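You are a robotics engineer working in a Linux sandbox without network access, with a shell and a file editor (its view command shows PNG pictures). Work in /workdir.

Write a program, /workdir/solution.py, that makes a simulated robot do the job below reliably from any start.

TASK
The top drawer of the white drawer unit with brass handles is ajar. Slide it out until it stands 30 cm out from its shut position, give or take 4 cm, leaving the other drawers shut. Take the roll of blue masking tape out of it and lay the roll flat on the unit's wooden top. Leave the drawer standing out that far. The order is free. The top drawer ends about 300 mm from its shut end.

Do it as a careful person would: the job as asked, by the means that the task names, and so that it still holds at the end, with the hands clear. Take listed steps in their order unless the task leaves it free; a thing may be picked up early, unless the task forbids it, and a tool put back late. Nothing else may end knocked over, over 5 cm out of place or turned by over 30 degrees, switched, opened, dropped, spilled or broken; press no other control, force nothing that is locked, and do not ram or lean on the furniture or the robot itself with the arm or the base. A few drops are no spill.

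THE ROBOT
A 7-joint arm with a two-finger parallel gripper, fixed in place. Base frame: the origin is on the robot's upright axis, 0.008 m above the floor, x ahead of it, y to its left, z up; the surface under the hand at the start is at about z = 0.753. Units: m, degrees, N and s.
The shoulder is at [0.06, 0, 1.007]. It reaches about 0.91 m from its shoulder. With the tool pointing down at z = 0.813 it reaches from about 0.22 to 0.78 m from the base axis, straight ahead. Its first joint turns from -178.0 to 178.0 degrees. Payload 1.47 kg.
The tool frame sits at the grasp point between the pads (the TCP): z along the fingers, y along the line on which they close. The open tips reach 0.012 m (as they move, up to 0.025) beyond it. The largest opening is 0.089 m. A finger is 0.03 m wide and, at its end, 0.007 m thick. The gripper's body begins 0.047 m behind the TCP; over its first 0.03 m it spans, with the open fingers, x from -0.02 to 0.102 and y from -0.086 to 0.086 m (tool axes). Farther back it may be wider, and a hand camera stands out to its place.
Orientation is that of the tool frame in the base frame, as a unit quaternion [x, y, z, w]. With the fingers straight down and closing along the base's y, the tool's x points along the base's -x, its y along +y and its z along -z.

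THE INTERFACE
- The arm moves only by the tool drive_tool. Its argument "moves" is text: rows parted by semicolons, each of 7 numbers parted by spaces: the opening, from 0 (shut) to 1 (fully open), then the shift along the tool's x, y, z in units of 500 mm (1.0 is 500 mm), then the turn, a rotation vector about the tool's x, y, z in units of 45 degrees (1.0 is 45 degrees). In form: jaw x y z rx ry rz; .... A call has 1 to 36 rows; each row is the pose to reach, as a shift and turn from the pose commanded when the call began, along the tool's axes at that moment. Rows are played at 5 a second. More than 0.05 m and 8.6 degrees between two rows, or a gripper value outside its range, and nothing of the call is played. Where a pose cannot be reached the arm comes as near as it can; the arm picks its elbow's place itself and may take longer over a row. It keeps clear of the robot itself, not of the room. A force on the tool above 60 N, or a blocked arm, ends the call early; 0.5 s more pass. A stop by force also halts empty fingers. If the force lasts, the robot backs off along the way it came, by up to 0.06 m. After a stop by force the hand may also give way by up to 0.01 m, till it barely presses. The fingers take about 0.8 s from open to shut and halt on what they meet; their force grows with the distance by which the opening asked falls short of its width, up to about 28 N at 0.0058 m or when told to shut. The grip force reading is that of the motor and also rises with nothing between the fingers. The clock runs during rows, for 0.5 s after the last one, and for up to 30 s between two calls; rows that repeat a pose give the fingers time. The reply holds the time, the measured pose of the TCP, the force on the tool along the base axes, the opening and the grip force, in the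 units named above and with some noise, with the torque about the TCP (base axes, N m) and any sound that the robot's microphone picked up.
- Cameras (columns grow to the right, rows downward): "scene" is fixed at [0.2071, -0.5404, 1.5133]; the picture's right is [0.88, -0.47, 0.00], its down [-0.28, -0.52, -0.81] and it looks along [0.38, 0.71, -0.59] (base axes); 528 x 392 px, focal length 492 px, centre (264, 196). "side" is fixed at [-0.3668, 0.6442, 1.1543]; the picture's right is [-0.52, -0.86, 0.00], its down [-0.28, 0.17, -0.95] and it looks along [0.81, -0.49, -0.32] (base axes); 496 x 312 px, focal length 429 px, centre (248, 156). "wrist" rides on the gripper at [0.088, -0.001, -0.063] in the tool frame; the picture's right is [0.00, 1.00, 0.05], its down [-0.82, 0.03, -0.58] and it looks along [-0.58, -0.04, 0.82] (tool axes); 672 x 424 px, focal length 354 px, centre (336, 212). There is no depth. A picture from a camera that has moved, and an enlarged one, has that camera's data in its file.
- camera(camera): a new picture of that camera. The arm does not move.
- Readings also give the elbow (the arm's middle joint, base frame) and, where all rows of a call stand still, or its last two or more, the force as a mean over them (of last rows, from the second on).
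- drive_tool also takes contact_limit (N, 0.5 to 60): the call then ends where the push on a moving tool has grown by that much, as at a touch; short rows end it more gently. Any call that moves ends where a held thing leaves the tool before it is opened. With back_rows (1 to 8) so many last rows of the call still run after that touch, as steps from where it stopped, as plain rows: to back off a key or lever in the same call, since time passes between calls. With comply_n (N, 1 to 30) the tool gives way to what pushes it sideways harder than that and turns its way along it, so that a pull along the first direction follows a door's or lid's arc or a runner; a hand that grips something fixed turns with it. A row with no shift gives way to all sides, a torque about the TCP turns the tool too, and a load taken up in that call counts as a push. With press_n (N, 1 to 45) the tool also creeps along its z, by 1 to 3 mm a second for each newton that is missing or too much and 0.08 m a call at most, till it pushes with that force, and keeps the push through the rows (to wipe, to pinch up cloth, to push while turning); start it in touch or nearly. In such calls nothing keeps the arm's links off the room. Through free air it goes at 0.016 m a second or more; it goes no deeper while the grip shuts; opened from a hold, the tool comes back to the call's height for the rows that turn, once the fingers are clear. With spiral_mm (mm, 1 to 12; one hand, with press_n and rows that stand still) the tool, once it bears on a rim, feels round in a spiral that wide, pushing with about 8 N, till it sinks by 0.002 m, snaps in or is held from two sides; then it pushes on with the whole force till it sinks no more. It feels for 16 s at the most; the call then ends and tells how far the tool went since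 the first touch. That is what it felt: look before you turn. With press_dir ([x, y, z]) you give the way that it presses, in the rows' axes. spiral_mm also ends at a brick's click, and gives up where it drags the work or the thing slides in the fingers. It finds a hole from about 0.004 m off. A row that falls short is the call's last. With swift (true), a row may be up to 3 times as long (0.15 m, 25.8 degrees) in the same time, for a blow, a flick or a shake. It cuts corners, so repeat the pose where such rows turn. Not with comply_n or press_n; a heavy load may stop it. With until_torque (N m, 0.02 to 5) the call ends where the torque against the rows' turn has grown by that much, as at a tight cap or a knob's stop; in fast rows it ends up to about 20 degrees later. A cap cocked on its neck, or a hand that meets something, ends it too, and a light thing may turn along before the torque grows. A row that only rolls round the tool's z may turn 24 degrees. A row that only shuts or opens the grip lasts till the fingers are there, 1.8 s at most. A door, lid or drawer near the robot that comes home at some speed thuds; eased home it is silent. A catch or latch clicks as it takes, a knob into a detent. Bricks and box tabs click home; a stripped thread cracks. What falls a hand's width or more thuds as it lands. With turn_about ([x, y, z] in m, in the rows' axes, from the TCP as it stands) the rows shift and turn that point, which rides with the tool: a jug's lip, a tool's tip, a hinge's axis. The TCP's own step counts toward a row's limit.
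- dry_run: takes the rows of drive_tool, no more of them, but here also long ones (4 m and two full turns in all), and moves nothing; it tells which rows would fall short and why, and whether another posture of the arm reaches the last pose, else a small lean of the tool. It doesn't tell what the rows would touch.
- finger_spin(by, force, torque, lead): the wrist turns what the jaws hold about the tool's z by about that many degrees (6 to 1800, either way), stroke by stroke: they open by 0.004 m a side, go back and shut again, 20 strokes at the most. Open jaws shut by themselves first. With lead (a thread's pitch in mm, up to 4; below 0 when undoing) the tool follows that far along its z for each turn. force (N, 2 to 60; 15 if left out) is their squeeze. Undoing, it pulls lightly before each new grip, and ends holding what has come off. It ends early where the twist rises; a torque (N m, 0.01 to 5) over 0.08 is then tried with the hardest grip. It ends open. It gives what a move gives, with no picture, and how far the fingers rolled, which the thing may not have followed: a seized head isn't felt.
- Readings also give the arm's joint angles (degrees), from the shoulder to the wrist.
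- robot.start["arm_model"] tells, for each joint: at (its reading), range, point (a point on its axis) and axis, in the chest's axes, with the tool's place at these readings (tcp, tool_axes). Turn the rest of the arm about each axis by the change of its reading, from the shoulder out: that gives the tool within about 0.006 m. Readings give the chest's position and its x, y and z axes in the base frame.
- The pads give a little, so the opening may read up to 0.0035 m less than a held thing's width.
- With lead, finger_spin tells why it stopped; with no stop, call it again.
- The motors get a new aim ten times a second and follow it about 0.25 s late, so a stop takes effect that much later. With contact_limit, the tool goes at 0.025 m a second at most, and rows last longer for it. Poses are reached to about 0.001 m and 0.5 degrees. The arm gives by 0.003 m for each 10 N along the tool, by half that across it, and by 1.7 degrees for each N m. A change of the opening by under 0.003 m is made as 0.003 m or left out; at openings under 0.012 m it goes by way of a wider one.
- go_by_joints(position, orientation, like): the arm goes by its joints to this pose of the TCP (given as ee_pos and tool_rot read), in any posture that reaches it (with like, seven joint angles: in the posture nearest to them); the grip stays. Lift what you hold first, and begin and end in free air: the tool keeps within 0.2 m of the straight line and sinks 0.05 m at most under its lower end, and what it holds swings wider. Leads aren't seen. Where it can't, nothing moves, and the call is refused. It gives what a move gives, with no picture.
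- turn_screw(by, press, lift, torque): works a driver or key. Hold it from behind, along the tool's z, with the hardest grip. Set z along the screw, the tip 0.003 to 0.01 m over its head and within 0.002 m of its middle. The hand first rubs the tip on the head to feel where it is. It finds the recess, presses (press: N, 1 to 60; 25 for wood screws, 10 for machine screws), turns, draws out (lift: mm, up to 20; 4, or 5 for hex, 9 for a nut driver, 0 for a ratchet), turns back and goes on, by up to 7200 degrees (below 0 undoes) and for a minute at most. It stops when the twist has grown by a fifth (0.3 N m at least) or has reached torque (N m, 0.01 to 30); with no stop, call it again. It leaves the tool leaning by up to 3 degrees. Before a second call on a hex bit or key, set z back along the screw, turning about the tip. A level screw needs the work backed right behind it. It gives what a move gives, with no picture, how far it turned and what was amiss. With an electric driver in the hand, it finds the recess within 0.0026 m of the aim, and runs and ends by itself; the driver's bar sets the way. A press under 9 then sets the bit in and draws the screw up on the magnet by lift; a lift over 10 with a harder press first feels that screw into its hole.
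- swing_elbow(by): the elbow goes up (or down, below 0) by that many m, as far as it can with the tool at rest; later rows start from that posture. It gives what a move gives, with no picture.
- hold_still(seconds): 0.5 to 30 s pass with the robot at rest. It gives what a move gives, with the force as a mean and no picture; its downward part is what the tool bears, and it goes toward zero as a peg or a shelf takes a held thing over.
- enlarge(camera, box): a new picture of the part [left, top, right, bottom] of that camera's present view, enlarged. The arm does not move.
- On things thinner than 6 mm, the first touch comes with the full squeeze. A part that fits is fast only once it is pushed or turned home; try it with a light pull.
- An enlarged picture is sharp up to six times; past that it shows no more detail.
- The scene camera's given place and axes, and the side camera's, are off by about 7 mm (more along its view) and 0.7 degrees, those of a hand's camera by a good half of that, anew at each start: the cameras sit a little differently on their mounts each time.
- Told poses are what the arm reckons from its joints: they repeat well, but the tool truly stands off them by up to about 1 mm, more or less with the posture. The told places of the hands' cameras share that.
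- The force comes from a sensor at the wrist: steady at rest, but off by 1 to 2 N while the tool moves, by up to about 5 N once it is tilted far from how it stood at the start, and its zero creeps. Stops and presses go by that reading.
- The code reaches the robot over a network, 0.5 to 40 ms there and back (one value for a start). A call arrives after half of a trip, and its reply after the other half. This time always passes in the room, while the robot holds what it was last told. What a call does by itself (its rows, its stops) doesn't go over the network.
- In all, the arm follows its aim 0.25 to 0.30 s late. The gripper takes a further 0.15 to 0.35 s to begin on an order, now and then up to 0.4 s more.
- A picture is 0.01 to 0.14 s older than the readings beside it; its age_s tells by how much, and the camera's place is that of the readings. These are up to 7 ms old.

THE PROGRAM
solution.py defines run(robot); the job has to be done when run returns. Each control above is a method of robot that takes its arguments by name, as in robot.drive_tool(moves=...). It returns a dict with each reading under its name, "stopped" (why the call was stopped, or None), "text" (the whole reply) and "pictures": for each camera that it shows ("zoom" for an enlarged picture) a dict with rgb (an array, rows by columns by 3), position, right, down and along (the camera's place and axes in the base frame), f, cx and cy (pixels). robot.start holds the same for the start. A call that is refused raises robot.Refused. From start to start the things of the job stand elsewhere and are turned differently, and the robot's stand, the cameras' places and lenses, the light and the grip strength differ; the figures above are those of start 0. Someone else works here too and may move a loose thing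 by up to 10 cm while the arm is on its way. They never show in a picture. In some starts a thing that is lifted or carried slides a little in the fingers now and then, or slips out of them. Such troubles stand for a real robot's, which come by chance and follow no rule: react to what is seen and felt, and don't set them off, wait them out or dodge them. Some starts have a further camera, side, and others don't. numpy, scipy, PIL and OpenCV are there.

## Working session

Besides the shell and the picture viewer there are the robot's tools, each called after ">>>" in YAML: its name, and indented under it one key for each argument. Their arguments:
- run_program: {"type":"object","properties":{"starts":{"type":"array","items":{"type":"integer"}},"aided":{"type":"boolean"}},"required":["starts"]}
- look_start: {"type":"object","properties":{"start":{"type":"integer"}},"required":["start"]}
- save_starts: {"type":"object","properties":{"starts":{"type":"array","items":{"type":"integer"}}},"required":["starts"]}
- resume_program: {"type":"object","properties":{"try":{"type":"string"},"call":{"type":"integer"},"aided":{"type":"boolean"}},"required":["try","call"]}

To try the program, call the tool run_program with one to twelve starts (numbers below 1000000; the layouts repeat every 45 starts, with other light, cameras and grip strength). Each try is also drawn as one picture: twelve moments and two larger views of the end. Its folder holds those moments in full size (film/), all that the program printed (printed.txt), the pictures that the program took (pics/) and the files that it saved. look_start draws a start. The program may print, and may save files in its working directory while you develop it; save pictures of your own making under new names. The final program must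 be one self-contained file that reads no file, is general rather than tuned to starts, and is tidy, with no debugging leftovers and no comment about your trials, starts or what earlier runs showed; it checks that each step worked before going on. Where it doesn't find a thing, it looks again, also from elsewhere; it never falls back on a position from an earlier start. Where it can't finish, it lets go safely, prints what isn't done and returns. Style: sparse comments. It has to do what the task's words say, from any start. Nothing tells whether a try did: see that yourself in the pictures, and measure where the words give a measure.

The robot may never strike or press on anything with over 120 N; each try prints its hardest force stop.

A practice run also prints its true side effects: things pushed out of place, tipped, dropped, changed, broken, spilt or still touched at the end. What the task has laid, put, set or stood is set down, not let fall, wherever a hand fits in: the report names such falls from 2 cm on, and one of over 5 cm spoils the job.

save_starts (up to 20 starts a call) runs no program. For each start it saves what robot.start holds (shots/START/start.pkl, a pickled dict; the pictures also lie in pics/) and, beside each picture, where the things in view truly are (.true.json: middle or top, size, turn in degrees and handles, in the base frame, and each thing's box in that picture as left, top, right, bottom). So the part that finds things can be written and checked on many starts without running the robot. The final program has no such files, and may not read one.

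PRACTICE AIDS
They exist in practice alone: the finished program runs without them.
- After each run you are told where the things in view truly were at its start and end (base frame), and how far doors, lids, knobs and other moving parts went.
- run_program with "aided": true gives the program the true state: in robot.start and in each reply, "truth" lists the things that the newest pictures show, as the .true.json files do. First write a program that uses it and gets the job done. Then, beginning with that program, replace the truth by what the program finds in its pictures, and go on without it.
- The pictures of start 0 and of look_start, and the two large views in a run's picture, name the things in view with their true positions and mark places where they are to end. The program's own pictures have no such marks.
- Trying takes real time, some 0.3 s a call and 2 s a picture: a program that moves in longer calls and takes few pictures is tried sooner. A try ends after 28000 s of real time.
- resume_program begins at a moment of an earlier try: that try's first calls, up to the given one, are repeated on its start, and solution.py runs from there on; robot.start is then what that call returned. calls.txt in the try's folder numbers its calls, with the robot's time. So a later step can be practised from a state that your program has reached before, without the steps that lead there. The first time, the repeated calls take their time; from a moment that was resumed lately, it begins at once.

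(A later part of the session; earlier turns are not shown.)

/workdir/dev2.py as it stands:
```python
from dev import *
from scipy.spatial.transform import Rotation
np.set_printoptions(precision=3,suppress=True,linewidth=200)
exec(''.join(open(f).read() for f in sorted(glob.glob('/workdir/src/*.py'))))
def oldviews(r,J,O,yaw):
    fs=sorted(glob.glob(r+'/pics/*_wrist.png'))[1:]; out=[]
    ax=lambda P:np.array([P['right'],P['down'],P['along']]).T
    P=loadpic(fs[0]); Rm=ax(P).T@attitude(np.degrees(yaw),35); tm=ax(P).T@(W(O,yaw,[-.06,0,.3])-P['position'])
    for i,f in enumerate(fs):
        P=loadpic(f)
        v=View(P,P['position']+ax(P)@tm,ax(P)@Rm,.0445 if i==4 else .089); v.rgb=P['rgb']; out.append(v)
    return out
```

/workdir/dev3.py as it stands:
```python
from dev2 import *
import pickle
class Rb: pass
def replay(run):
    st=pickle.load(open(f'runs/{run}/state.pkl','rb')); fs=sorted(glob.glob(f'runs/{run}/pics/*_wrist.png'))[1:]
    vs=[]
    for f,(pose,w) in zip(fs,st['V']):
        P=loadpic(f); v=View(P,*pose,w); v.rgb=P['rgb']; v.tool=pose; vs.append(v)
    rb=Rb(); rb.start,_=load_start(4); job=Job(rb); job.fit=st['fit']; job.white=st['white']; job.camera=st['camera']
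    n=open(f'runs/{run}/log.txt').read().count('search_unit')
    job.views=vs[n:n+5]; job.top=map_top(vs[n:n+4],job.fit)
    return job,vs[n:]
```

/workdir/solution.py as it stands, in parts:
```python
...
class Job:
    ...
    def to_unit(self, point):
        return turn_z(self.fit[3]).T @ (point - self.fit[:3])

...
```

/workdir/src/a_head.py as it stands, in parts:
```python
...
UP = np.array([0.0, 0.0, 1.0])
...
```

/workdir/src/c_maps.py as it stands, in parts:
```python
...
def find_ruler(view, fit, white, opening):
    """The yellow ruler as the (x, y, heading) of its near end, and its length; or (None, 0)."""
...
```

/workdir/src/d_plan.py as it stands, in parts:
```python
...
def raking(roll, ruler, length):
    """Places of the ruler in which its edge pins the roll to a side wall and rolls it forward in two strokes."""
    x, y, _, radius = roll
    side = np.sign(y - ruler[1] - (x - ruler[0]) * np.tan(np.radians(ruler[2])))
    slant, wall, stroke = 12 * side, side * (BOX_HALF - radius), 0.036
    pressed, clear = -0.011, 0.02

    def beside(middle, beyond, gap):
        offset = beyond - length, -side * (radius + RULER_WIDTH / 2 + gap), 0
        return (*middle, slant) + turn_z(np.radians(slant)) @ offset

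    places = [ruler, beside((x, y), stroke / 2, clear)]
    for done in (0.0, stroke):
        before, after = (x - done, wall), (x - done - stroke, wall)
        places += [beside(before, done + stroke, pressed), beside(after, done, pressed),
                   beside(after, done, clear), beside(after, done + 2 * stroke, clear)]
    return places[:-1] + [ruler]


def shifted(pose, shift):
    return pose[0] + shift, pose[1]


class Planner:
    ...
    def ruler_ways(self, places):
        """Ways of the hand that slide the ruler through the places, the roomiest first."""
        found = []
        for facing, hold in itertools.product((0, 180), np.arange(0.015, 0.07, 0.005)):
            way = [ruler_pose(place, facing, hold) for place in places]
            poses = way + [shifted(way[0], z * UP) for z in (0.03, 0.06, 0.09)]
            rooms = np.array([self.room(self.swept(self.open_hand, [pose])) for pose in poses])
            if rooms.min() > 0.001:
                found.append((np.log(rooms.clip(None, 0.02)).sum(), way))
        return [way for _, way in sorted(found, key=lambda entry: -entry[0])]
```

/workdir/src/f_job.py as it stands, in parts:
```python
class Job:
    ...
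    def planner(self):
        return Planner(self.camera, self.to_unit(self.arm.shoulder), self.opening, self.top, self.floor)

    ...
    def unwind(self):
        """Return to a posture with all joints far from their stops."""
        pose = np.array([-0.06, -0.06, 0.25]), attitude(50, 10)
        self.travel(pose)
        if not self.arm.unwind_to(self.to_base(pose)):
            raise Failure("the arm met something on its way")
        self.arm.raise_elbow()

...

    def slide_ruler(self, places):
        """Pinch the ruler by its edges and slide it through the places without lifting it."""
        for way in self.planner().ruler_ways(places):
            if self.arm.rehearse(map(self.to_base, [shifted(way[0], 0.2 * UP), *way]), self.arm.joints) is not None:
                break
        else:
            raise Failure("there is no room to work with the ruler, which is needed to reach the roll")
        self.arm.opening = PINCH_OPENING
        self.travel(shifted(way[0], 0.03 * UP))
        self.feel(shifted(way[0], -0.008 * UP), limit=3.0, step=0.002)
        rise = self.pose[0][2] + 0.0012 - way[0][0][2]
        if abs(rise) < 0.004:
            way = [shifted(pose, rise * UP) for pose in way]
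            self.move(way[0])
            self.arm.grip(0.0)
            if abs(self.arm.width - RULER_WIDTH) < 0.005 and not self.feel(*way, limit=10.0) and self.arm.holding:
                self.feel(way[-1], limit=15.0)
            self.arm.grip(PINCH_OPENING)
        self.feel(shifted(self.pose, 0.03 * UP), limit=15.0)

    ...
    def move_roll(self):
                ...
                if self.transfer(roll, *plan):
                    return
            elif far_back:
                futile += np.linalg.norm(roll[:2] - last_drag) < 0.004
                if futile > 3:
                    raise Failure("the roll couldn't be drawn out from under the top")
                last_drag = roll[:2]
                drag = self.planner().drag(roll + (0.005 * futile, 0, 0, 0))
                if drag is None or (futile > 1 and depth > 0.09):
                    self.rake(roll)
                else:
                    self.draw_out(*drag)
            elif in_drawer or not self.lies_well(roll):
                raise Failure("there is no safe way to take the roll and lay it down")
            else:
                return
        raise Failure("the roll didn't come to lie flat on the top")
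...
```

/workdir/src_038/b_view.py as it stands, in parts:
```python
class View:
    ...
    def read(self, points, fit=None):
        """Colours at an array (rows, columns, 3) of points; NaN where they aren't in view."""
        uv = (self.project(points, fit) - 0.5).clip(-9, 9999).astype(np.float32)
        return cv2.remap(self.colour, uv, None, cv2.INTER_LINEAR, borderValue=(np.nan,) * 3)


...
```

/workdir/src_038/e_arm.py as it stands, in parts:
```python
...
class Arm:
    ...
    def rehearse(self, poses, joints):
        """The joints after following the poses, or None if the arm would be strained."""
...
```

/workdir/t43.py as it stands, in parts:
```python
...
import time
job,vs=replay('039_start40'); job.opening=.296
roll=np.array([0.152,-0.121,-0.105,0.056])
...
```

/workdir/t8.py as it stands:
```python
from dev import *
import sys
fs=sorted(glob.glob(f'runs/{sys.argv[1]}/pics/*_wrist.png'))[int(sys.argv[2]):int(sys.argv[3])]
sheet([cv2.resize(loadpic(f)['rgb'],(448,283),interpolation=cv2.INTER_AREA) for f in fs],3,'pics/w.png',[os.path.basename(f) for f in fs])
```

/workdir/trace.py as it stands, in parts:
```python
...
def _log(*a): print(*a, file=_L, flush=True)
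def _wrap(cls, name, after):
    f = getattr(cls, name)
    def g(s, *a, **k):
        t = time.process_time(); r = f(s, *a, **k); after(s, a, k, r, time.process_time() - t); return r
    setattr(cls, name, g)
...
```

```bash
cd /workdir && python - <<'E'
def sub(p,a,b):
    s=open(p).read(); assert s.count(a)==1,(p,a); open(p,'w').write(s.replace(a,b))
sub('src/d_plan.py','''    places = [ruler, beside((x, y), stroke / 2, clear)]
''','''    start = beside((x, y), stroke / 2, clear)
    inward = np.clip(start[1], -0.11, 0.11) - start[1]
    places = [ruler, start + (0, inward, -np.degrees(inward / length))]
''')
sub('src/d_plan.py',"np.arange(0.015, 0.07, 0.005)","np.arange(0.015, 0.08, 0.005)")
sub('src/f_job.py',"(futile > 1 and depth > 0.09)","(futile == 3 and depth > 0.09)")
sub('src/f_job.py','''    def slide_ruler(self, places):
        """Pinch the ruler by its edges and slide it through the places without lifting it."""
        for way in self.planner().ruler_ways(places):
            if self.arm.rehearse(map(self.to_base, [shifted(way[0], 0.2 * UP), *way]), self.arm.joints) is not None:
                break
        else:
''','''    def choose_slide(self, places):
        for way in self.planner().ruler_ways(places):
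            if self.arm.rehearse(map(self.to_base, [shifted(way[0], 0.2 * UP), *way]), self.arm.joints) is not None:
                return way
        return None

    def slide_ruler(self, places):
        """Pinch the ruler by its edges and slide it through the places without lifting it."""
        way = self.choose_slide(places)
        if way is None:
            self.unwind()
            way = self.choose_slide(places)
        if way is None:
''')
E
for r in 040_start40 040_start85 040_start130 041_start175; do grep -m1 -B2 -A3 "^spot_ruler" runs/$r/log.txt | grep miss | cut -c1-90; done
cat > t45.py <<'E'
from dev3 import *
job,vs=replay('039_start40'); job.opening=.296
roll=np.array([0.152,-0.121,-0.105,0.056]); P=job.planner()
ruler,L=find_ruler(vs[5],job.fit,job.white,job.opening)
w=P.ruler_ways(raking(roll,ruler,L))[0]
for q in ([39,-42,-41,146,-13,52,-38],[-19,-31,9,144,28,57,-71],[15,-32,-21,145,8,52,-55],[-1.4,-24,-15.4,132.1,-2.5,61.8,-22.1]):
    print(q,[job.arm.rehearse(map(job.to_base,[shifted(w[0],.2*UP),*w][:k]),np.array(q,float)) for k in (1,2,5,11)])
E
python t45.py | sed 's/array//g'
```

```text
    73.7 [-0.148  0.02   0.22 ] miss 1 [ 39 -42 -41 146 -13  52 -38] F [0.0, 0.1, 0.1] Tz 
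    81.0 [-0.069  0.112 -0.05 ] miss 2 [  24   31  -21  123   21   30 -152] F [0.1, 0.3, 0
    85.2 [-0.071  0.112 -0.082] miss 6 [  21   35  -18  122   23   26 -153] F [-0.4, -0.1,
    85.9 [-0.07   0.113 -0.081] miss 1 [  20   35  -17  122   23   26 -154] F [-0.3, -0.1,
    76.2 [-0.149  0.019  0.221] miss 1 [ 39 -43 -42 146 -14  53 -38] F [-0.3, 0.0, -0.2] T
    83.8 [-0.077  0.113 -0.05 ] miss 1 [  14   28  -10  125   10   28 -144] F [-0.2, -0.1,
    88.0 [-0.078  0.113 -0.082] miss 6 [  12   33   -8  124   11   24 -144] F [0.0, 0.1, 0
    88.8 [-0.079  0.113 -0.081] miss 1 [  12   33   -9  124   11   24 -144] F [0.1, 0.0, 0
    73.2 [-0.148  0.02   0.221] miss 1 [ 42 -44 -44 145 -17  54 -36] F [0.3, -0.2, 0.2] Tz
    80.7 [-0.067  0.114 -0.051] miss 2 [  22   31  -20  122   20   30 -151] F [0.2, 0.2, -
    84.8 [-0.07   0.115 -0.082] miss 6 [  20   35  -17  122   22   26 -153] F [-0.1, 0.2, 
    85.5 [-0.069  0.114 -0.081] miss 1 [  20   35  -17  122   22   26 -153] F [0.5, 0.0, 0
    71.9 [-0.148  0.02   0.22 ] miss 1 [ 38 -42 -40 146 -13  52 -39] F [-0.1, -0.1, -0.2] 
    79.2 [-0.074  0.113 -0.05 ] miss 1 [  28   31  -25  123   25   30 -155] F [-0.5, 0.0, 
    83.3 [-0.073  0.114 -0.083] miss 5 [  25   36  -21  122   28   27 -157] F [-0.4, 0.0, 
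    84.1 [-0.074  0.114 -0.081] miss 0 [  26   36  -22  122   27   27 -156] F [-0.1, -0.1,
[39, -42, -41, 146, -13, 52, -38] [([ 116.123,  -24.083, -108.116,  117.425,  -27.284,   57.778, -117.368]), ([ 137.677,  -45.384, -136.462,  118.754,  -53.148,   37.782, -101.238]), ([ 126.193,  -28.213, -138.644,  146.111,  -57.797,   21.656,  -84.898]), ([ 137.371,  -45.606, -136.116,  118.709,  -53.524,   38.015, -101.026])]
[-19, -31, 9, 144, 28, 57, -71] [([  -9.76 ,    8.782,   12.251,  118.614,   -2.333,   52.825, -135.383]), ([  -6.53 ,   33.436,    7.855,  122.49 ,  -10.4  ,   24.681, -129.642]), ([  -8.251,   19.08 ,    4.179,  150.787,   -7.701,   10.272, -121.484]), ([  -6.466,   33.431,    7.796,  122.493,  -10.322,   24.675, -129.698])]
[15, -32, -21, 145, 8, 52, -55] [([  30.81 ,    9.853,  -29.914,  118.566,    6.128,   53.031, -141.578]), ([  22.538,   35.211,  -18.986,  121.711,   24.653,   26.712, -154.603]), ([  23.806,   21.019,  -19.735,  149.218,   32.808,   12.906, -151.614]), ([  22.625,   35.23 ,  -19.069,  121.703,   24.757,   26.733, -154.675])]
[-1.4, -24, -15.4, 132.1, -2.5, 61.8, -22.1] [([  18.738,    8.978,  -17.311,  118.609,    3.336,   52.861, -139.535]), ([  14.135,   33.793,  -11.085,  122.327,   14.593,   25.094, -147.527]), ([  14.18 ,   19.78 ,  -12.207,  150.157,   21.501,   11.243, -143.213]), ([  14.277,   33.81 ,  -11.217,  122.319,   14.764,   25.114, -147.649])]
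```

```bash
cd /workdir && python t44.py | head -6 | cut -c1-150; cat src/*.py > solution.py && cp solution.py cand_042.py && awk 'length>120' solution.py | wc -l && wc -l solution.py && (python -m pyflakes solution.py 2>&1 | head -5); grep -c "trace\|truth" solution.py; diff good_038_final.py solution.py | grep -c '^>'
```

```text
041_start228 0.314 [-0.208 -0.163 -0.152 -0.223 -0.216 -0.146 -0.152 -0.224 -0.217 -0.208]
0.07 -1 [array([  97.205,   12.53 ,  -39.891,  115.343,    9.732,   55.37 , -130.655]), array([  86.604,   36.915,  -26.119,  119.02 ,   31.137,   30.
0.065 -1 [array([  97.699,   11.892,  -39.759,  115.999,    9.237,   55.157, -129.84 ]), array([  87.045,   36.515,  -25.959,  119.677,   30.995,   30
0.075 -1 [array([  96.697,   13.174,  -40.008,  114.674,   10.227,   55.59 , -131.462]), array([  86.162,   37.321,  -26.275,  118.352,   31.274,   31
0.06 -1 [array([  98.178,   11.26 ,  -39.613,  116.642,    8.743,   54.954, -129.017]), array([  87.483,   36.121,  -25.796,  120.324,   30.849,   30.
0.055 -1 [array([  98.642,   10.635,  -39.452,  117.273,    8.252,   54.759, -128.188]), array([  87.919,   35.731,  -25.63 ,  120.959,   30.699,   29
0
1131 solution.py
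python3.13: No module named pyflakes
0
116
```

>>> run_program:
  starts: [220,265,273,279,347,263,290,270,289,291]

```text
start 220: the program ran to its end; ended at 269 s after 115 calls; force stops 0; side effects: peg was pushed out of place; picture: runs/042_start220/film.png
truly, at the start (base frame, m): top drawer middle [0.64, -0.221, 0.683], slid to 0.06 (shut 0.0, open 0.475); top of the drawer unit top [0.737, -0.311, 0.777], turned -133.0 degrees; kitchen scale tare button middle [0.493, -0.304, 0.796], slid to -0.0 (shut 0.0, open 0.002); kitchen scale middle [0.583, -0.255, 0.786], turned -94.0 degrees; weighing cup middle [0.702, -0.1, 0.802], turned -133.0 degrees
truly, at the end (base frame, m): top drawer middle [0.479, -0.07, 0.683], slid to 0.2809 (shut 0.0, open 0.475); masking tape middle [0.63, -0.427, 0.788], turned -133.0 degrees; top of the drawer unit top [0.737, -0.311, 0.777], turned -133.0 degrees; clothes peg's jaw middle [0.446, -0.092, 0.681], turned to -0.0 degrees (shut 0.0, open 14.0); clothes peg middle [0.45, -0.087, 0.674], turned -128.0 degrees; weighing cup middle [0.702, -0.1, 0.802], turned -133.0 degrees; clothes peg's jaw middle [0.431, -0.171, 0.681], turned to -0.0 degrees (shut 0.0, open 14.0); kitchen scale middle [0.583, -0.255, 0.786], turned -94.0 degrees; kitchen scale tare button middle [0.493, -0.304, 0.796], slid to -0.0 (shut 0.0, open 0.002); clothes peg's jaw middle [0.454, -0.193, 0.681], turned to -0.0 degrees (shut 0.0, open 14.0); clothes peg middle [0.458, -0.187, 0.674], turned -125.0 degrees; pencil middle [0.636, -0.011, 0.675], turned -43.0 degrees; ruler middle [0.648, -0.064, 0.672], turned -41.0 degrees
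truly, parts that move: top drawer slides from 0 (shut) to 475 (open) mm: 60 at the start, 60 to 283 on the way, 280.9 at the end; kitchen scale tare button slides from 0 (shut) to 2 (open) mm: -0 at the start, -0 to -0 on the way, -0 at the end; dial turns from 0 (shut) to 355 (open) degrees: 0 at the start, 0 to 0 on the way, 0 at the end; curing box lid turns from 0 (shut) to 105 (open) degrees: -0 at the start, -0 to -0 on the way, -0 at the end; turntable platter turns from 0 (shut) to 360 (open) degrees: 0 at the start, 0 to 0 on the way, 0 at the end; clothes peg's jaw turns from 0 (shut) to 14 (open) degrees: -0 at the start, -0 to -0 on the way, -0 at the end; clothes peg's jaw turns from 0 (shut) to 14 (open) degrees: -0 at the start, -0 to -0 on the way, -0 at the end; clothes peg's jaw turns from 0 (shut) to 14 (open) degrees: -0 at the start, -0 to -0 on the way, -0 at the end
Done: the roll lies on the top and the drawer stands 28 cm out.

start 265: the program ran to its end; ended at 264 s after 110 calls; force stops 0; side effects: none; picture: runs/042_start265/film.png
truly, at the start (base frame, m): top drawer middle [0.64, -0.221, 0.683], slid to 0.06 (shut 0.0, open 0.475); top of the drawer unit top [0.737, -0.311, 0.777], turned -133.0 degrees; kitchen scale tare button middle [0.493, -0.304, 0.796], slid to -0.0 (shut 0.0, open 0.002); kitchen scale middle [0.583, -0.255, 0.786], turned -94.0 degrees; weighing cup middle [0.702, -0.1, 0.802], turned -133.0 degrees
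truly, at the end (base frame, m): top drawer middle [0.467, -0.059, 0.683], slid to 0.2967 (shut 0.0, open 0.475); masking tape middle [0.635, -0.425, 0.788], turned -43.0 degrees; top of the drawer unit top [0.737, -0.311, 0.777], turned -133.0 degrees; clothes peg's jaw middle [0.398, -0.141, 0.681], turned to -0.0 degrees (shut 0.0, open 14.0); weighing cup middle [0.702, -0.1, 0.802], turned -133.0 degrees; clothes peg middle [0.402, -0.136, 0.674], turned -128.0 degrees; clothes peg's jaw middle [0.419, -0.161, 0.681], turned to -0.0 degrees (shut 0.0, open 14.0); clothes peg middle [0.424, -0.156, 0.674], turned -137.0 degrees; kitchen scale middle [0.583, -0.255, 0.786], turned -94.0 degrees; clothes peg's jaw middle [0.442, -0.182, 0.681], turned to -0.0 degrees (shut 0.0, open 14.0); kitchen scale tare button middle [0.493, -0.304, 0.796], slid to -0.0 (shut 0.0, open 0.002); clothes peg middle [0.446, -0.177, 0.674], turned -125.0 degrees; pencil middle [0.624, -0.001, 0.675], turned -43.0 degrees; ruler middle [0.635, -0.058, 0.672], turned -41.0 degrees
truly, parts that move: top drawer slides from 0 (shut) to 475 (open) mm: 60 at the start, 59.1 to 297.1 on the way, 296.7 at the end; kitchen scale tare button slides from 0 (shut) to 2 (open) mm: -0 at the start, -0 to -0 on the way, -0 at the end; dial turns from 0 (shut) to 355 (open) degrees: 0 at the start, 0 to 0 on the way, 0 at the end; curing box lid turns from 0 (shut) to 105 (open) degrees: -0 at the start, -0 to -0 on the way, -0 at the end; turntable platter turns from 0 (shut) to 360 (open) degrees: 0 at the start, 0 to 0 on the way, 0 at the end; second drawer slides from 0 (shut) to 475 (open) mm: 0 at the start, 0 to 0 on the way, 0 at the end; clothes peg's jaw turns from 0 (shut) to 14 (open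) degrees: -0 at the start, -0 to -0 on the way, -0 at the end; clothes peg's jaw turns from 0 (shut) to 14 (open) degrees: -0 at the start, -0 to -0 on the way, -0 at the end
Done: the roll lies on the top and the drawer stands 30 cm out.

start 273: the program ran to its end; ended at 250 s after 119 calls; force stops 0; side effects: none; picture: runs/042_start273/film.png
truly, at the start (base frame, m): top drawer middle [0.616, 0.349, 0.692], slid to 0.06 (shut 0.0, open 0.475); top of the drawer unit top [0.749, 0.359, 0.785], turned -86.0 degrees; kitchen scale tare button middle [0.569, 0.208, 0.804], slid to -0.0 (shut 0.0, open 0.002); kitchen scale middle [0.636, 0.285, 0.794], turned -74.0 degrees; weighing cup middle [0.568, 0.443, 0.811], turned -67.0 degrees; model grit tub lid middle [0.676, 0.476, 0.84], turned -39.0 degrees; model grit tub middle [0.678, 0.478, 0.813], turned -39.0 degrees; turntable switch middle [0.539, -0.074, 0.787], turned to -7.0 degrees (shut -7.0, open 7.0); teaspoon middle [0.797, 0.337, 0.793], turned -60.0 degrees; turntable platter middle [0.647, -0.065, 0.802], turned to 0.0 degrees (shut 0.0, open 360.0); display turntable middle [0.643, -0.065, 0.782], turned -86.0 degrees
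truly, at the end (base frame, m): top drawer middle [0.376, 0.33, 0.692], slid to 0.301 (shut 0.0, open 0.475); masking tape middle [0.836, 0.206, 0.797], turned -106.0 degrees; top of the drawer unit top [0.749, 0.359, 0.785], turned -86.0 degrees; clothes peg's jaw middle [0.337, 0.22, 0.69], turned to -0.0 degrees (shut 0.0, open 14.0); weighing cup middle [0.568, 0.443, 0.811], turned -67.0 degrees; clothes peg's jaw middle [0.366, 0.222, 0.69], turned to -0.0 degrees (shut 0.0, open 14.0); clothes peg middle [0.336, 0.227, 0.683], turned -81.0 degrees; clothes peg's jaw middle [0.397, 0.225, 0.69], turned to -0.0 degrees (shut 0.0, open 14.0); clothes peg middle [0.366, 0.229, 0.683], turned -90.0 degrees; clothes peg middle [0.396, 0.231, 0.683], turned -78.0 degrees; ruler middle [0.421, 0.439, 0.681], turned 3.0 degrees; kitchen scale tare button middle [0.569, 0.208, 0.804], slid to -0.0 (shut 0.0, open 0.002); pencil middle [0.416, 0.488, 0.684], turned 4.0 degrees; kitchen scale middle [0.636, 0.285, 0.794], turned -74.0 degrees; model grit tub lid middle [0.676, 0.476, 0.84], turned -39.0 degrees; model grit tub middle [0.678, 0.478, 0.813], turned -39.0 degrees
truly, parts that move: top drawer slides from 0 (shut) to 475 (open) mm: 60 at the start, 60 to 314.4 on the way, 301 at the end; kitchen scale tare button slides from 0 (shut) to 2 (open) mm: -0 at the start, -0 to -0 on the way, -0 at the end; turntable switch turns from -7 (shut) to 7 (open) degrees: -7 at the start, -7 to -7 on the way, -7 at the end; turntable platter turns from 0 (shut) to 360 (open) degrees: 0 at the start, 0 to 0 on the way, 0 at the end; dial turns from 0 (shut) to 355 (open) degrees: 0 at the start, 0 to 0 on the way, 0 at the end; curing box lid turns from 0 (shut) to 105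 (open) degrees: -0 at the start, -0 to -0 on the way, -0 at the end; second drawer slides from 0 (shut) to 475 (open) mm: 0 at the start, 0 to 0 on the way, 0 at the end; clothes peg's jaw turns from 0 (shut) to 14 (open) degrees: -0 at the start, -0 to -0 on the way, -0 at the end
The roll didn't arrive in the fingers; looking again.
Done: the roll lies on the top and the drawer stands 30 cm out.

start 279: the program ran to its end; ended at 271 s after 126 calls; force stops 0; side effects: none; picture: runs/042_start279/film.png
truly, at the start (base frame, m): top drawer middle [0.671, 0.245, 0.684], slid to 0.06 (shut 0.0, open 0.475); top of the drawer unit top [0.803, 0.236, 0.777], turned -94.0 degrees; turntable switch middle [0.533, -0.162, 0.778], turned to -7.0 degrees (shut -7.0, open 7.0); turntable platter middle [0.641, -0.169, 0.794], turned to 0.0 degrees (shut 0.0, open 360.0); display turntable middle [0.637, -0.169, 0.774], turned -94.0 degrees; kitchen scale tare button middle [0.588, 0.105, 0.796], slid to -0.0 (shut 0.0, open 0.002)
truly, at the end (base frame, m): top drawer middle [0.429, 0.261, 0.684], slid to 0.302 (shut 0.0, open 0.475); masking tape middle [0.768, 0.081, 0.79], turned 24.0 degrees; top of the drawer unit top [0.803, 0.236, 0.777], turned -94.0 degrees; clothes peg's jaw middle [0.429, 0.154, 0.682], turned to -0.0 degrees (shut 0.0, open 14.0); pencil middle [0.471, 0.378, 0.675], turned -14.0 degrees; kitchen scale middle [0.632, 0.197, 0.786], turned -58.0 degrees; kitchen scale tare button middle [0.588, 0.105, 0.796], slid to -0.0 (shut 0.0, open 0.002); weighing cup middle [0.642, 0.377, 0.802], turned -94.0 degrees; clothes peg middle [0.429, 0.161, 0.675], turned -89.0 degrees; clothes peg's jaw middle [0.458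, 0.152, 0.682], turned to -0.0 degrees (shut 0.0, open 14.0); clothes peg middle [0.459, 0.159, 0.675], turned -98.0 degrees; clothes peg's jaw middle [0.49, 0.15, 0.682], turned to -0.0 degrees (shut 0.0, open 14.0); clothes peg middle [0.489, 0.157, 0.675], turned -86.0 degrees; ruler middle [0.563, 0.317, 0.673], turned 25.0 degrees
truly, parts that move: top drawer slides from 0 (shut) to 475 (open) mm: 60 at the start, 60 to 345.6 on the way, 302 at the end; turntable switch turns from -7 (shut) to 7 (open) degrees: -7 at the start, -7 to -7 on the way, -7 at the end; turntable platter turns from 0 (shut) to 360 (open) degrees: 0 at the start, 0 to 0 on the way, 0 at the end; kitchen scale tare button slides from 0 (shut) to 2 (open) mm: -0 at the start, -0 to -0 on the way, -0 at the end; dial turns from 0 (shut) to 355 (open) degrees: 0 at the start, 0 to 0 on the way, 0 at the end; curing box lid turns from 0 (shut) to 105 (open) degrees: -0 at the start, -0 to -0 on the way, -0 at the end; second drawer slides from 0 (shut) to 475 (open) mm: 0 at the start, 0 to 0 on the way, 0 at the end; third drawer slides from 0 (shut) to 475 (open) mm: 0 at the start, 0 to 0 on the way, 0 at the end
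The roll wasn't gripped where it had been seen; looking again.
Done: the roll lies on the top and the drawer stands 30 cm out.

start 347: the program ran to its end; ended at 178 s after 90 calls; force stops 0; side effects: none; picture: runs/042_start347/film.png
truly, at the start (base frame, m): top drawer middle [0.604, -0.274, 0.682], slid to 0.06 (shut 0.0, open 0.475); top of the drawer unit top [0.698, -0.368, 0.775], turned -135.0 degrees; kitchen scale tare button middle [0.454, -0.381, 0.794], slid to -0.0 (shut 0.0, open 0.002); kitchen scale middle [0.556, -0.38, 0.784], turned -122.0 degrees; turntable platter middle [0.308, -0.565, 0.792], turned to 0.0 degrees (shut 0.0, open 360.0); turntable switch middle [0.232, -0.489, 0.776], turned to -7.0 degrees (shut -7.0, open 7.0); display turntable middle [0.306, -0.562, 0.772], turned -135.0 degrees; weighing cup middle [0.632, -0.144, 0.8], turned -171.0 degrees; model grit tub lid middle [0.727, -0.244, 0.83], turned -94.0 degrees; model grit tub middle [0.73, -0.244, 0.803], turned -94.0 degrees; teaspoon middle [0.7, -0.499, 0.782], turned -115.0 degrees; curing box lid middle [0.511, -0.726, 0.855], turned to -0.0 degrees (shut 0.0, open 105.0)
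truly, at the end (base frame, m): top drawer middle [0.459, -0.128, 0.682], slid to 0.2651 (shut 0.0, open 0.475); masking tape middle [0.794, -0.359, 0.788], turned -100.0 degrees; top of the drawer unit top [0.698, -0.368, 0.775], turned -135.0 degrees; weighing cup middle [0.632, -0.144, 0.8], turned -171.0 degrees; clothes peg's jaw middle [0.359, -0.179, 0.68], turned to -0.0 degrees (shut 0.0, open 14.0); clothes peg's jaw middle [0.38, -0.199, 0.68], turned to -0.0 degrees (shut 0.0, open 14.0); clothes peg middle [0.363, -0.174, 0.673], turned -130.0 degrees; clothes peg's jaw middle [0.402, -0.222, 0.68], turned to -0.0 degrees (shut 0.0, open 14.0); pencil middle [0.59, -0.047, 0.673], turned -45.0 degrees; kitchen scale tare button middle [0.454, -0.381, 0.794], slid to -0.0 (shut 0.0, open 0.002); ruler middle [0.611, -0.125, 0.671], turned -45.0 degrees; model grit tub lid middle [0.727, -0.244, 0.83], turned -94.0 degrees; kitchen scale middle [0.556, -0.38, 0.784], turned -122.0 degrees; model grit tub middle [0.73, -0.244, 0.803], turned -94.0 degrees
truly, parts that move: top drawer slides from 0 (shut) to 475 (open) mm: 60 at the start, 59.9 to 266.1 on the way, 265.1 at the end; kitchen scale tare button slides from 0 (shut) to 2 (open) mm: -0 at the start, -0 to -0 on the way, -0 at the end; turntable platter turns from 0 (shut) to 360 (open) degrees: 0 at the start, 0 to 0 on the way, 0 at the end; turntable switch turns from -7 (shut) to 7 (open) degrees: -7 at the start, -7 to -7 on the way, -7 at the end; curing box lid turns from 0 (shut) to 105 (open) degrees: -0 at the start, -0 to -0 on the way, -0 at the end; dial turns from 0 (shut) to 355 (open) degrees: 0 at the start, 0 to 0 on the way, 0 at the end; clothes peg's jaw turns from 0 (shut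) to 14 (open) degrees: -0 at the start, -0 to -0 on the way, -0 at the end; clothes peg's jaw turns from 0 (shut) to 14 (open) degrees: -0 at the start, -0 to -0 on the way, -0 at the end
Done: the roll lies on the top and the drawer stands 26 cm out.

start 263: the program ran to its end; ended at 157 s after 76 calls; force stops 0; side effects: none; picture: runs/042_start263/film.png
truly, at the start (base frame, m): top drawer middle [0.639, -0.208, 0.691], slid to 0.06 (shut 0.0, open 0.475); top of the drawer unit top [0.74, -0.294, 0.784], turned -130.0 degrees; kitchen scale tare button middle [0.532, -0.342, 0.803], slid to -0.0 (shut 0.0, open 0.002); turntable switch middle [0.287, -0.454, 0.785], turned to -7.0 degrees (shut -7.0, open 7.0); turntable platter middle [0.369, -0.524, 0.801], turned to 0.0 degrees (shut 0.0, open 360.0); display turntable middle [0.366, -0.521, 0.781], turned -130.0 degrees; kitchen scale middle [0.62, -0.291, 0.793], turned -92.0 degrees; UV key middle [0.5, -0.661, 0.806], slid to -0.0 (shut 0.0, open 0.002); curing box lid middle [0.584, -0.667, 0.864], turned to -0.0 degrees (shut 0.0, open 105.0); weighing cup middle [0.631, -0.11, 0.809], turned -84.0 degrees
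truly, at the end (base frame, m): top drawer middle [0.466, -0.062, 0.691], slid to 0.2862 (shut 0.0, open 0.475); masking tape middle [0.842, -0.253, 0.797], turned 137.0 degrees; top of the drawer unit top [0.74, -0.294, 0.784], turned -130.0 degrees; weighing cup middle [0.631, -0.11, 0.809], turned -84.0 degrees; clothes peg's jaw middle [0.346, -0.1, 0.689], turned to -0.0 degrees (shut 0.0, open 14.0); clothes peg's jaw middle [0.368, -0.119, 0.689], turned to -0.0 degrees (shut 0.0, open 14.0); clothes peg's jaw middle [0.392, -0.139, 0.689], turned to -0.0 degrees (shut 0.0, open 14.0); clothes peg middle [0.372, -0.114, 0.681], turned -134.0 degrees; clothes peg middle [0.395, -0.133, 0.681], turned -122.0 degrees; pencil middle [0.564, 0.051, 0.682], turned -40.0 degrees; ruler middle [0.588, -0.076, 0.68], turned -21.0 degrees; kitchen scale middle [0.62, -0.291, 0.793], turned -92.0 degrees; kitchen scale tare button middle [0.532, -0.342, 0.803], slid to -0.0 (shut 0.0, open 0.002); model grit tub lid middle [0.789, -0.132, 0.839], turned -152.0 degrees; model grit tub middle [0.791, -0.134, 0.812], turned -152.0 degrees
truly, parts that move: top drawer slides from 0 (shut) to 475 (open) mm: 60 at the start, 58.3 to 286.6 on the way, 286.2 at the end; kitchen scale tare button slides from 0 (shut) to 2 (open) mm: -0 at the start, -0 to -0 on the way, -0 at the end; turntable switch turns from -7 (shut) to 7 (open) degrees: -7 at the start, -7 to -7 on the way, -7 at the end; turntable platter turns from 0 (shut) to 360 (open) degrees: 0 at the start, 0 to 0 on the way, 0 at the end; UV key slides from 0 (shut) to 2 (open) mm: -0 at the start, -0 to -0 on the way, -0 at the end; curing box lid turns from 0 (shut) to 105 (open) degrees: -0 at the start, -0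 to -0 on the way, -0 at the end; dial turns from 0 (shut) to 355 (open) degrees: 0 at the start, 0 to 0 on the way, 0 at the end; clothes peg's jaw turns from 0 (shut) to 14 (open) degrees: -0 at the start, -0 to -0 on the way, -0 at the end
Done: the roll lies on the top and the drawer stands 29 cm out.

start 290: the program ran to its end; ended at 193 s after 96 calls; force stops 0; side effects: none; picture: runs/042_start290/film.png
truly, at the start (base frame, m): top drawer middle [0.664, 0.213, 0.682], slid to 0.06 (shut 0.0, open 0.475); top of the drawer unit top [0.797, 0.208, 0.776], turned -92.0 degrees; kitchen scale tare button middle [0.522, 0.109, 0.795], slid to -0.0 (shut 0.0, open 0.002)
truly, at the end (base frame, m): top drawer middle [0.426, 0.222, 0.682], slid to 0.2987 (shut 0.0, open 0.475); masking tape middle [0.732, 0.259, 0.789], turned -129.0 degrees; top of the drawer unit top [0.797, 0.208, 0.776], turned -92.0 degrees; kitchen scale tare button middle [0.522, 0.109, 0.795], slid to -0.0 (shut 0.0, open 0.002); clothes peg's jaw middle [0.354, 0.119, 0.68], turned to -0.0 degrees (shut 0.0, open 14.0); clothes peg's jaw middle [0.383, 0.117, 0.68], turned to -0.0 degrees (shut 0.0, open 14.0); clothes peg's jaw middle [0.414, 0.116, 0.68], turned to -0.0 degrees (shut 0.0, open 14.0); clothes peg middle [0.354, 0.125, 0.673], turned -87.0 degrees; clothes peg middle [0.384, 0.123, 0.673], turned -96.0 degrees; clothes peg middle [0.414, 0.122, 0.673], turned -84.0 degrees; ruler middle [0.486, 0.298, 0.672], turned -12.0 degrees; pencil middle [0.433, 0.372, 0.674], turned -2.0 degrees; kitchen scale middle [0.623, 0.097, 0.785], turned -129.0 degrees; weighing cup middle [0.669, 0.365, 0.801], turned -130.0 degrees
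truly, parts that move: top drawer slides from 0 (shut) to 475 (open) mm: 60 at the start, 59.1 to 323.7 on the way, 298.7 at the end; kitchen scale tare button slides from 0 (shut) to 2 (open) mm: -0 at the start, -0 to -0 on the way, -0 at the end; dial turns from 0 (shut) to 355 (open) degrees: 0 at the start, 0 to 0 on the way, 0 at the end; curing box lid turns from 0 (shut) to 105 (open) degrees: -0 at the start, -0 to -0 on the way, -0 at the end; turntable platter turns from 0 (shut) to 360 (open) degrees: 0 at the start, 0 to 0 on the way, 0 at the end; second drawer slides from 0 (shut) to 475 (open) mm: 0 at the start, 0 to 0 on the way, 0 at the end; third drawer slides from 0 (shut) to 475 (open) mm: 0 at the start, 0 to 0 on the way, 0 at the end; clothes peg's jaw turns from 0 (shut) to 14 (open) degrees: -0 at the start, -0 to -0 on the way, -0 at the end
Done: the roll lies on the top and the drawer stands 30 cm out.

start 270: the program ran to its end; ended at 191 s after 92 calls; force stops 0; side effects: none; picture: runs/042_start270/film.png
truly, at the start (base frame, m): top drawer middle [0.67, 0.253, 0.677], slid to 0.06 (shut 0.0, open 0.475); top of the drawer unit top [0.802, 0.239, 0.771], turned -96.0 degrees; kitchen scale tare button middle [0.599, 0.16, 0.79], slid to -0.0 (shut 0.0, open 0.002); weighing cup middle [0.646, 0.386, 0.796], turned -96.0 degrees; kitchen scale middle [0.694, 0.196, 0.779], turned -102.0 degrees
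truly, at the end (base frame, m): top drawer middle [0.43, 0.276, 0.677], slid to 0.3008 (shut 0.0, open 0.475); masking tape middle [0.873, 0.065, 0.784], turned 55.0 degrees; top of the drawer unit top [0.802, 0.239, 0.771], turned -96.0 degrees; kitchen scale tare button middle [0.599, 0.16, 0.79], slid to -0.0 (shut 0.0, open 0.002); clothes peg's jaw middle [0.376, 0.174, 0.675], turned to -0.0 degrees (shut 0.0, open 14.0); clothes peg's jaw middle [0.405, 0.172, 0.675], turned to -0.0 degrees (shut 0.0, open 14.0); pencil middle [0.463, 0.393, 0.669], turned -22.0 degrees; clothes peg middle [0.376, 0.181, 0.668], turned -91.0 degrees; clothes peg's jaw middle [0.436, 0.169, 0.675], turned to -0.0 degrees (shut 0.0, open 14.0); clothes peg middle [0.406, 0.178, 0.668], turned -100.0 degrees; weighing cup middle [0.646, 0.386, 0.796], turned -96.0 degrees; clothes peg middle [0.436, 0.175, 0.668], turned -88.0 degrees; ruler middle [0.559, 0.338, 0.666], turned 27.0 degrees; kitchen scale middle [0.694, 0.196, 0.779], turned -102.0 degrees
truly, parts that move: top drawer slides from 0 (shut) to 475 (open) mm: 60 at the start, 59.9 to 339 on the way, 300.8 at the end; kitchen scale tare button slides from 0 (shut) to 2 (open) mm: -0 at the start, -0 to -0 on the way, -0 at the end; dial turns from 0 (shut) to 355 (open) degrees: 0 at the start, 0 to 0 on the way, 0 at the end; curing box lid turns from 0 (shut) to 105 (open) degrees: -0 at the start, -0 to -0 on the way, -0 at the end; turntable platter turns from 0 (shut) to 360 (open) degrees: 0 at the start, 0 to 0 on the way, 0 at the end; second drawer slides from 0 (shut) to 475 (open) mm: 0 at the start, 0 to 0 on the way, 0 at the end; third drawer slides from 0 (shut) to 475 (open) mm: 0 at the start, 0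 to 0 on the way, 0 at the end; clothes peg's jaw turns from 0 (shut) to 14 (open) degrees: -0 at the start, -0 to -0 on the way, -0 at the end
Done: the roll lies on the top and the drawer stands 30 cm out.

start 289: the program ran to its end; ended at 198 s after 100 calls; force stops 0; side effects: none; picture: runs/042_start289/film.png
truly, at the start (base frame, m): top drawer middle [0.677, -0.328, 0.691], slid to 0.06 (shut 0.0, open 0.475); top of the drawer unit top [0.765, -0.427, 0.785], turned -138.0 degrees; kitchen scale tare button middle [0.53, -0.41, 0.804], slid to -0.0 (shut 0.0, open 0.002); kitchen scale middle [0.632, -0.404, 0.794], turned -120.0 degrees; weighing cup middle [0.749, -0.214, 0.81], turned -138.0 degrees; turntable switch middle [0.294, -0.522, 0.786], turned to -7.0 degrees (shut -7.0, open 7.0); turntable platter middle [0.366, -0.602, 0.802], turned to 0.0 degrees (shut 0.0, open 360.0); display turntable middle [0.363, -0.599, 0.782], turned -138.0 degrees
truly, at the end (base frame, m): top drawer middle [0.516, -0.148, 0.691], slid to 0.3009 (shut 0.0, open 0.475); masking tape middle [0.647, -0.233, 0.798], turned -178.0 degrees; top of the drawer unit top [0.765, -0.427, 0.785], turned -138.0 degrees; clothes peg's jaw middle [0.432, -0.213, 0.689], turned to -0.0 degrees (shut 0.0, open 14.0); clothes peg's jaw middle [0.451, -0.235, 0.689], turned to -0.0 degrees (shut 0.0, open 14.0); clothes peg middle [0.436, -0.208, 0.682], turned -133.0 degrees; weighing cup middle [0.749, -0.214, 0.81], turned -138.0 degrees; clothes peg's jaw middle [0.472, -0.258, 0.689], turned to -0.0 degrees (shut 0.0, open 14.0); clothes peg middle [0.476, -0.253, 0.682], turned -130.0 degrees; pencil middle [0.678, -0.1, 0.683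], turned -43.0 degrees; kitchen scale tare button middle [0.53, -0.41, 0.804], slid to -0.0 (shut 0.0, open 0.002); ruler middle [0.671, -0.172, 0.68], turned -41.0 degrees; kitchen scale middle [0.632, -0.404, 0.794], turned -120.0 degrees
truly, parts that move: top drawer slides from 0 (shut) to 475 (open) mm: 60 at the start, 59.4 to 374.6 on the way, 300.9 at the end; kitchen scale tare button slides from 0 (shut) to 2 (open) mm: -0 at the start, -0 to -0 on the way, -0 at the end; turntable switch turns from -7 (shut) to 7 (open) degrees: -7 at the start, -7 to -7 on the way, -7 at the end; turntable platter turns from 0 (shut) to 360 (open) degrees: 0 at the start, 0 to 0 on the way, 0 at the end; dial turns from 0 (shut) to 355 (open) degrees: 0 at the start, 0 to 0 on the way, 0 at the end; curing box lid turns from 0 (shut) to 105 (open) degrees: -0 at the start, -0 to -0 on the way, -0 at the end; second drawer slides from 0 (shut) to 475 (open) mm: 0 at the start, 0 to 0 on the way, 0 at the end; third drawer slides from 0 (shut) to 475 (open) mm: 0 at the start, 0 to 0 on the way, 0 at the end
Done: the roll lies on the top and the drawer stands 30 cm out.

start 291: the program ran to its end; ended at 279 s after 135 calls; force stops 0; side effects: none; picture: runs/042_start291/film.png
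truly, at the start (base frame, m): top drawer middle [0.684, 0.28, 0.694], slid to 0.06 (shut 0.0, open 0.475); top of the drawer unit top [0.816, 0.288, 0.788], turned -86.0 degrees; turntable switch middle [0.6, -0.141, 0.789], turned to -7.0 degrees (shut -7.0, open 7.0); kitchen scale tare button middle [0.605, 0.159, 0.807], slid to -0.0 (shut 0.0, open 0.002); turntable platter middle [0.707, -0.135, 0.805], turned to 0.0 degrees (shut 0.0, open 360.0); display turntable middle [0.703, -0.135, 0.785], turned -86.0 degrees; kitchen scale middle [0.688, 0.22, 0.797], turned -86.0 degrees
truly, at the end (base frame, m): top drawer middle [0.442, 0.265, 0.694], slid to 0.3018 (shut 0.0, open 0.475); masking tape middle [0.844, 0.373, 0.801], turned 92.0 degrees; top of the drawer unit top [0.816, 0.288, 0.788], turned -86.0 degrees; kitchen scale tare button middle [0.605, 0.159, 0.807], slid to -0.0 (shut 0.0, open 0.002); weighing cup middle [0.598, 0.427, 0.813], turned -41.0 degrees; clothes peg's jaw middle [0.391, 0.155, 0.692], turned to -0.0 degrees (shut 0.0, open 14.0); clothes peg's jaw middle [0.362, 0.153, 0.692], turned to -0.0 degrees (shut 0.0, open 14.0); clothes peg's jaw middle [0.423, 0.157, 0.692], turned to -0.0 degrees (shut 0.0, open 14.0); ruler middle [0.479, 0.321, 0.684], turned 19.0 degrees; clothes peg middle [0.391, 0.161, 0.685], turned -90.0 degrees; clothes peg middle [0.362, 0.16, 0.685], turned -81.0 degrees; clothes peg middle [0.421, 0.163, 0.685], turned -78.0 degrees; pencil middle [0.416, 0.413, 0.686], turned 4.0 degrees; kitchen scale middle [0.688, 0.22, 0.797], turned -86.0 degrees; model grit tub lid middle [0.749, 0.464, 0.842], turned -102.0 degrees
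truly, parts that move: top drawer slides from 0 (shut) to 475 (open) mm: 60 at the start, 59.3 to 347.6 on the way, 301.8 at the end; turntable switch turns from -7 (shut) to 7 (open) degrees: -7 at the start, -7 to -7 on the way, -7 at the end; kitchen scale tare button slides from 0 (shut) to 2 (open) mm: -0 at the start, -0 to -0 on the way, -0 at the end; turntable platter turns from 0 (shut) to 360 (open) degrees: 0 at the start, 0 to 0 on the way, 0 at the end; dial turns from 0 (shut) to 355 (open) degrees: 0 at the start, 0 to 0 on the way, 0 at the end; curing box lid turns from 0 (shut) to 105 (open) degrees: -0 at the start, -0 to -0 on the way, -0 at the end; second drawer slides from 0 (shut) to 475 (open) mm: 0 at the start, 0 to 0 on the way, 0 at the end; clothes peg's jaw turns from 0 (shut) to 14 (open) degrees: -0 at the start, -0 to -0 on the way, -0 at the end
The roll didn't arrive in the fingers; looking again.
The roll wasn't gripped where it had been seen; looking again.
Done: the roll lies on the top and the drawer stands 30 cm out.
```

```bash
cd /workdir && cp cand_042.py good_042_final.py; cat > peg_hook.py <<'E'

def _pegs(s, a, k, r, t):
    j = _J[0]
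    if j.fit is not None and j.opening and j.opening > .2:
        _log('      pegs', [np.round(j.to_unit(np.array(x['centre'])), 3).tolist() for x in s.reply.get('truth', []) if x['name'] in ('clothes peg', 'masking tape')])
_wrap(Arm, 'follow', _pegs)
E
cat src/*.py trace.py peg_hook.py > solution.py; python t8.py 042_start220 7 19
```

```text
(no output)
```

>>> run_program:
  starts: [220]
  aided: true

```text
start 220: the program ran to its end; ended at 274 s after 138 calls; force stops 0; side effects: none; picture: runs/043_start220/film.png
truly, at the start (base frame, m): top drawer middle [0.64, -0.221, 0.683], slid to 0.06 (shut 0.0, open 0.475); top of the drawer unit top [0.737, -0.311, 0.777], turned -133.0 degrees; kitchen scale tare button middle [0.493, -0.304, 0.796], slid to -0.0 (shut 0.0, open 0.002); kitchen scale middle [0.583, -0.255, 0.786], turned -94.0 degrees; weighing cup middle [0.702, -0.1, 0.802], turned -133.0 degrees
truly, at the end (base frame, m): top drawer middle [0.467, -0.06, 0.683], slid to 0.2962 (shut 0.0, open 0.475); top of the drawer unit top [0.737, -0.311, 0.777], turned -133.0 degrees; clothes peg's jaw middle [0.399, -0.141, 0.681], turned to -0.0 degrees (shut 0.0, open 14.0); weighing cup middle [0.702, -0.1, 0.802], turned -133.0 degrees; clothes peg middle [0.403, -0.136, 0.674], turned -128.0 degrees; clothes peg's jaw middle [0.42, -0.161, 0.681], turned to -0.0 degrees (shut 0.0, open 14.0); kitchen scale middle [0.583, -0.255, 0.786], turned -94.0 degrees; clothes peg's jaw middle [0.443, -0.182, 0.681], turned to -0.0 degrees (shut 0.0, open 14.0); kitchen scale tare button middle [0.493, -0.304, 0.796], slid to -0.0 (shut 0.0, open 0.002); pencil middle [0.629, 0.003, 0.675], turned -43.0 degrees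; ruler middle [0.639, -0.058, 0.672], turned -41.0 degrees
truly, parts that move: top drawer slides from 0 (shut) to 475 (open) mm: 60 at the start, 59.8 to 297.2 on the way, 296.2 at the end; kitchen scale tare button slides from 0 (shut) to 2 (open) mm: -0 at the start, -0 to -0 on the way, -0 at the end; dial turns from 0 (shut) to 355 (open) degrees: 0 at the start, 0 to 0 on the way, 0 at the end; curing box lid turns from 0 (shut) to 105 (open) degrees: -0 at the start, -0 to -0 on the way, -0 at the end; turntable platter turns from 0 (shut) to 360 (open) degrees: 0 at the start, 0 to 0 on the way, 0 at the end; clothes peg's jaw turns from 0 (shut) to 14 (open) degrees: -0 at the start, -0 to -0 on the way, -0 at the end; clothes peg's jaw turns from 0 (shut) to 14 (open) degrees: -0 at the start, -0 to -0 on the way, -0 at the end; clothes peg's jaw turns from 0 (shut) to 14 (open) degrees: -0 at the start, -0 to -0 on the way, -0 at the end
Stopped: the roll couldn't be drawn out from under the top
Not done: the roll of tape doesn't lie flat on the unit's top.
```

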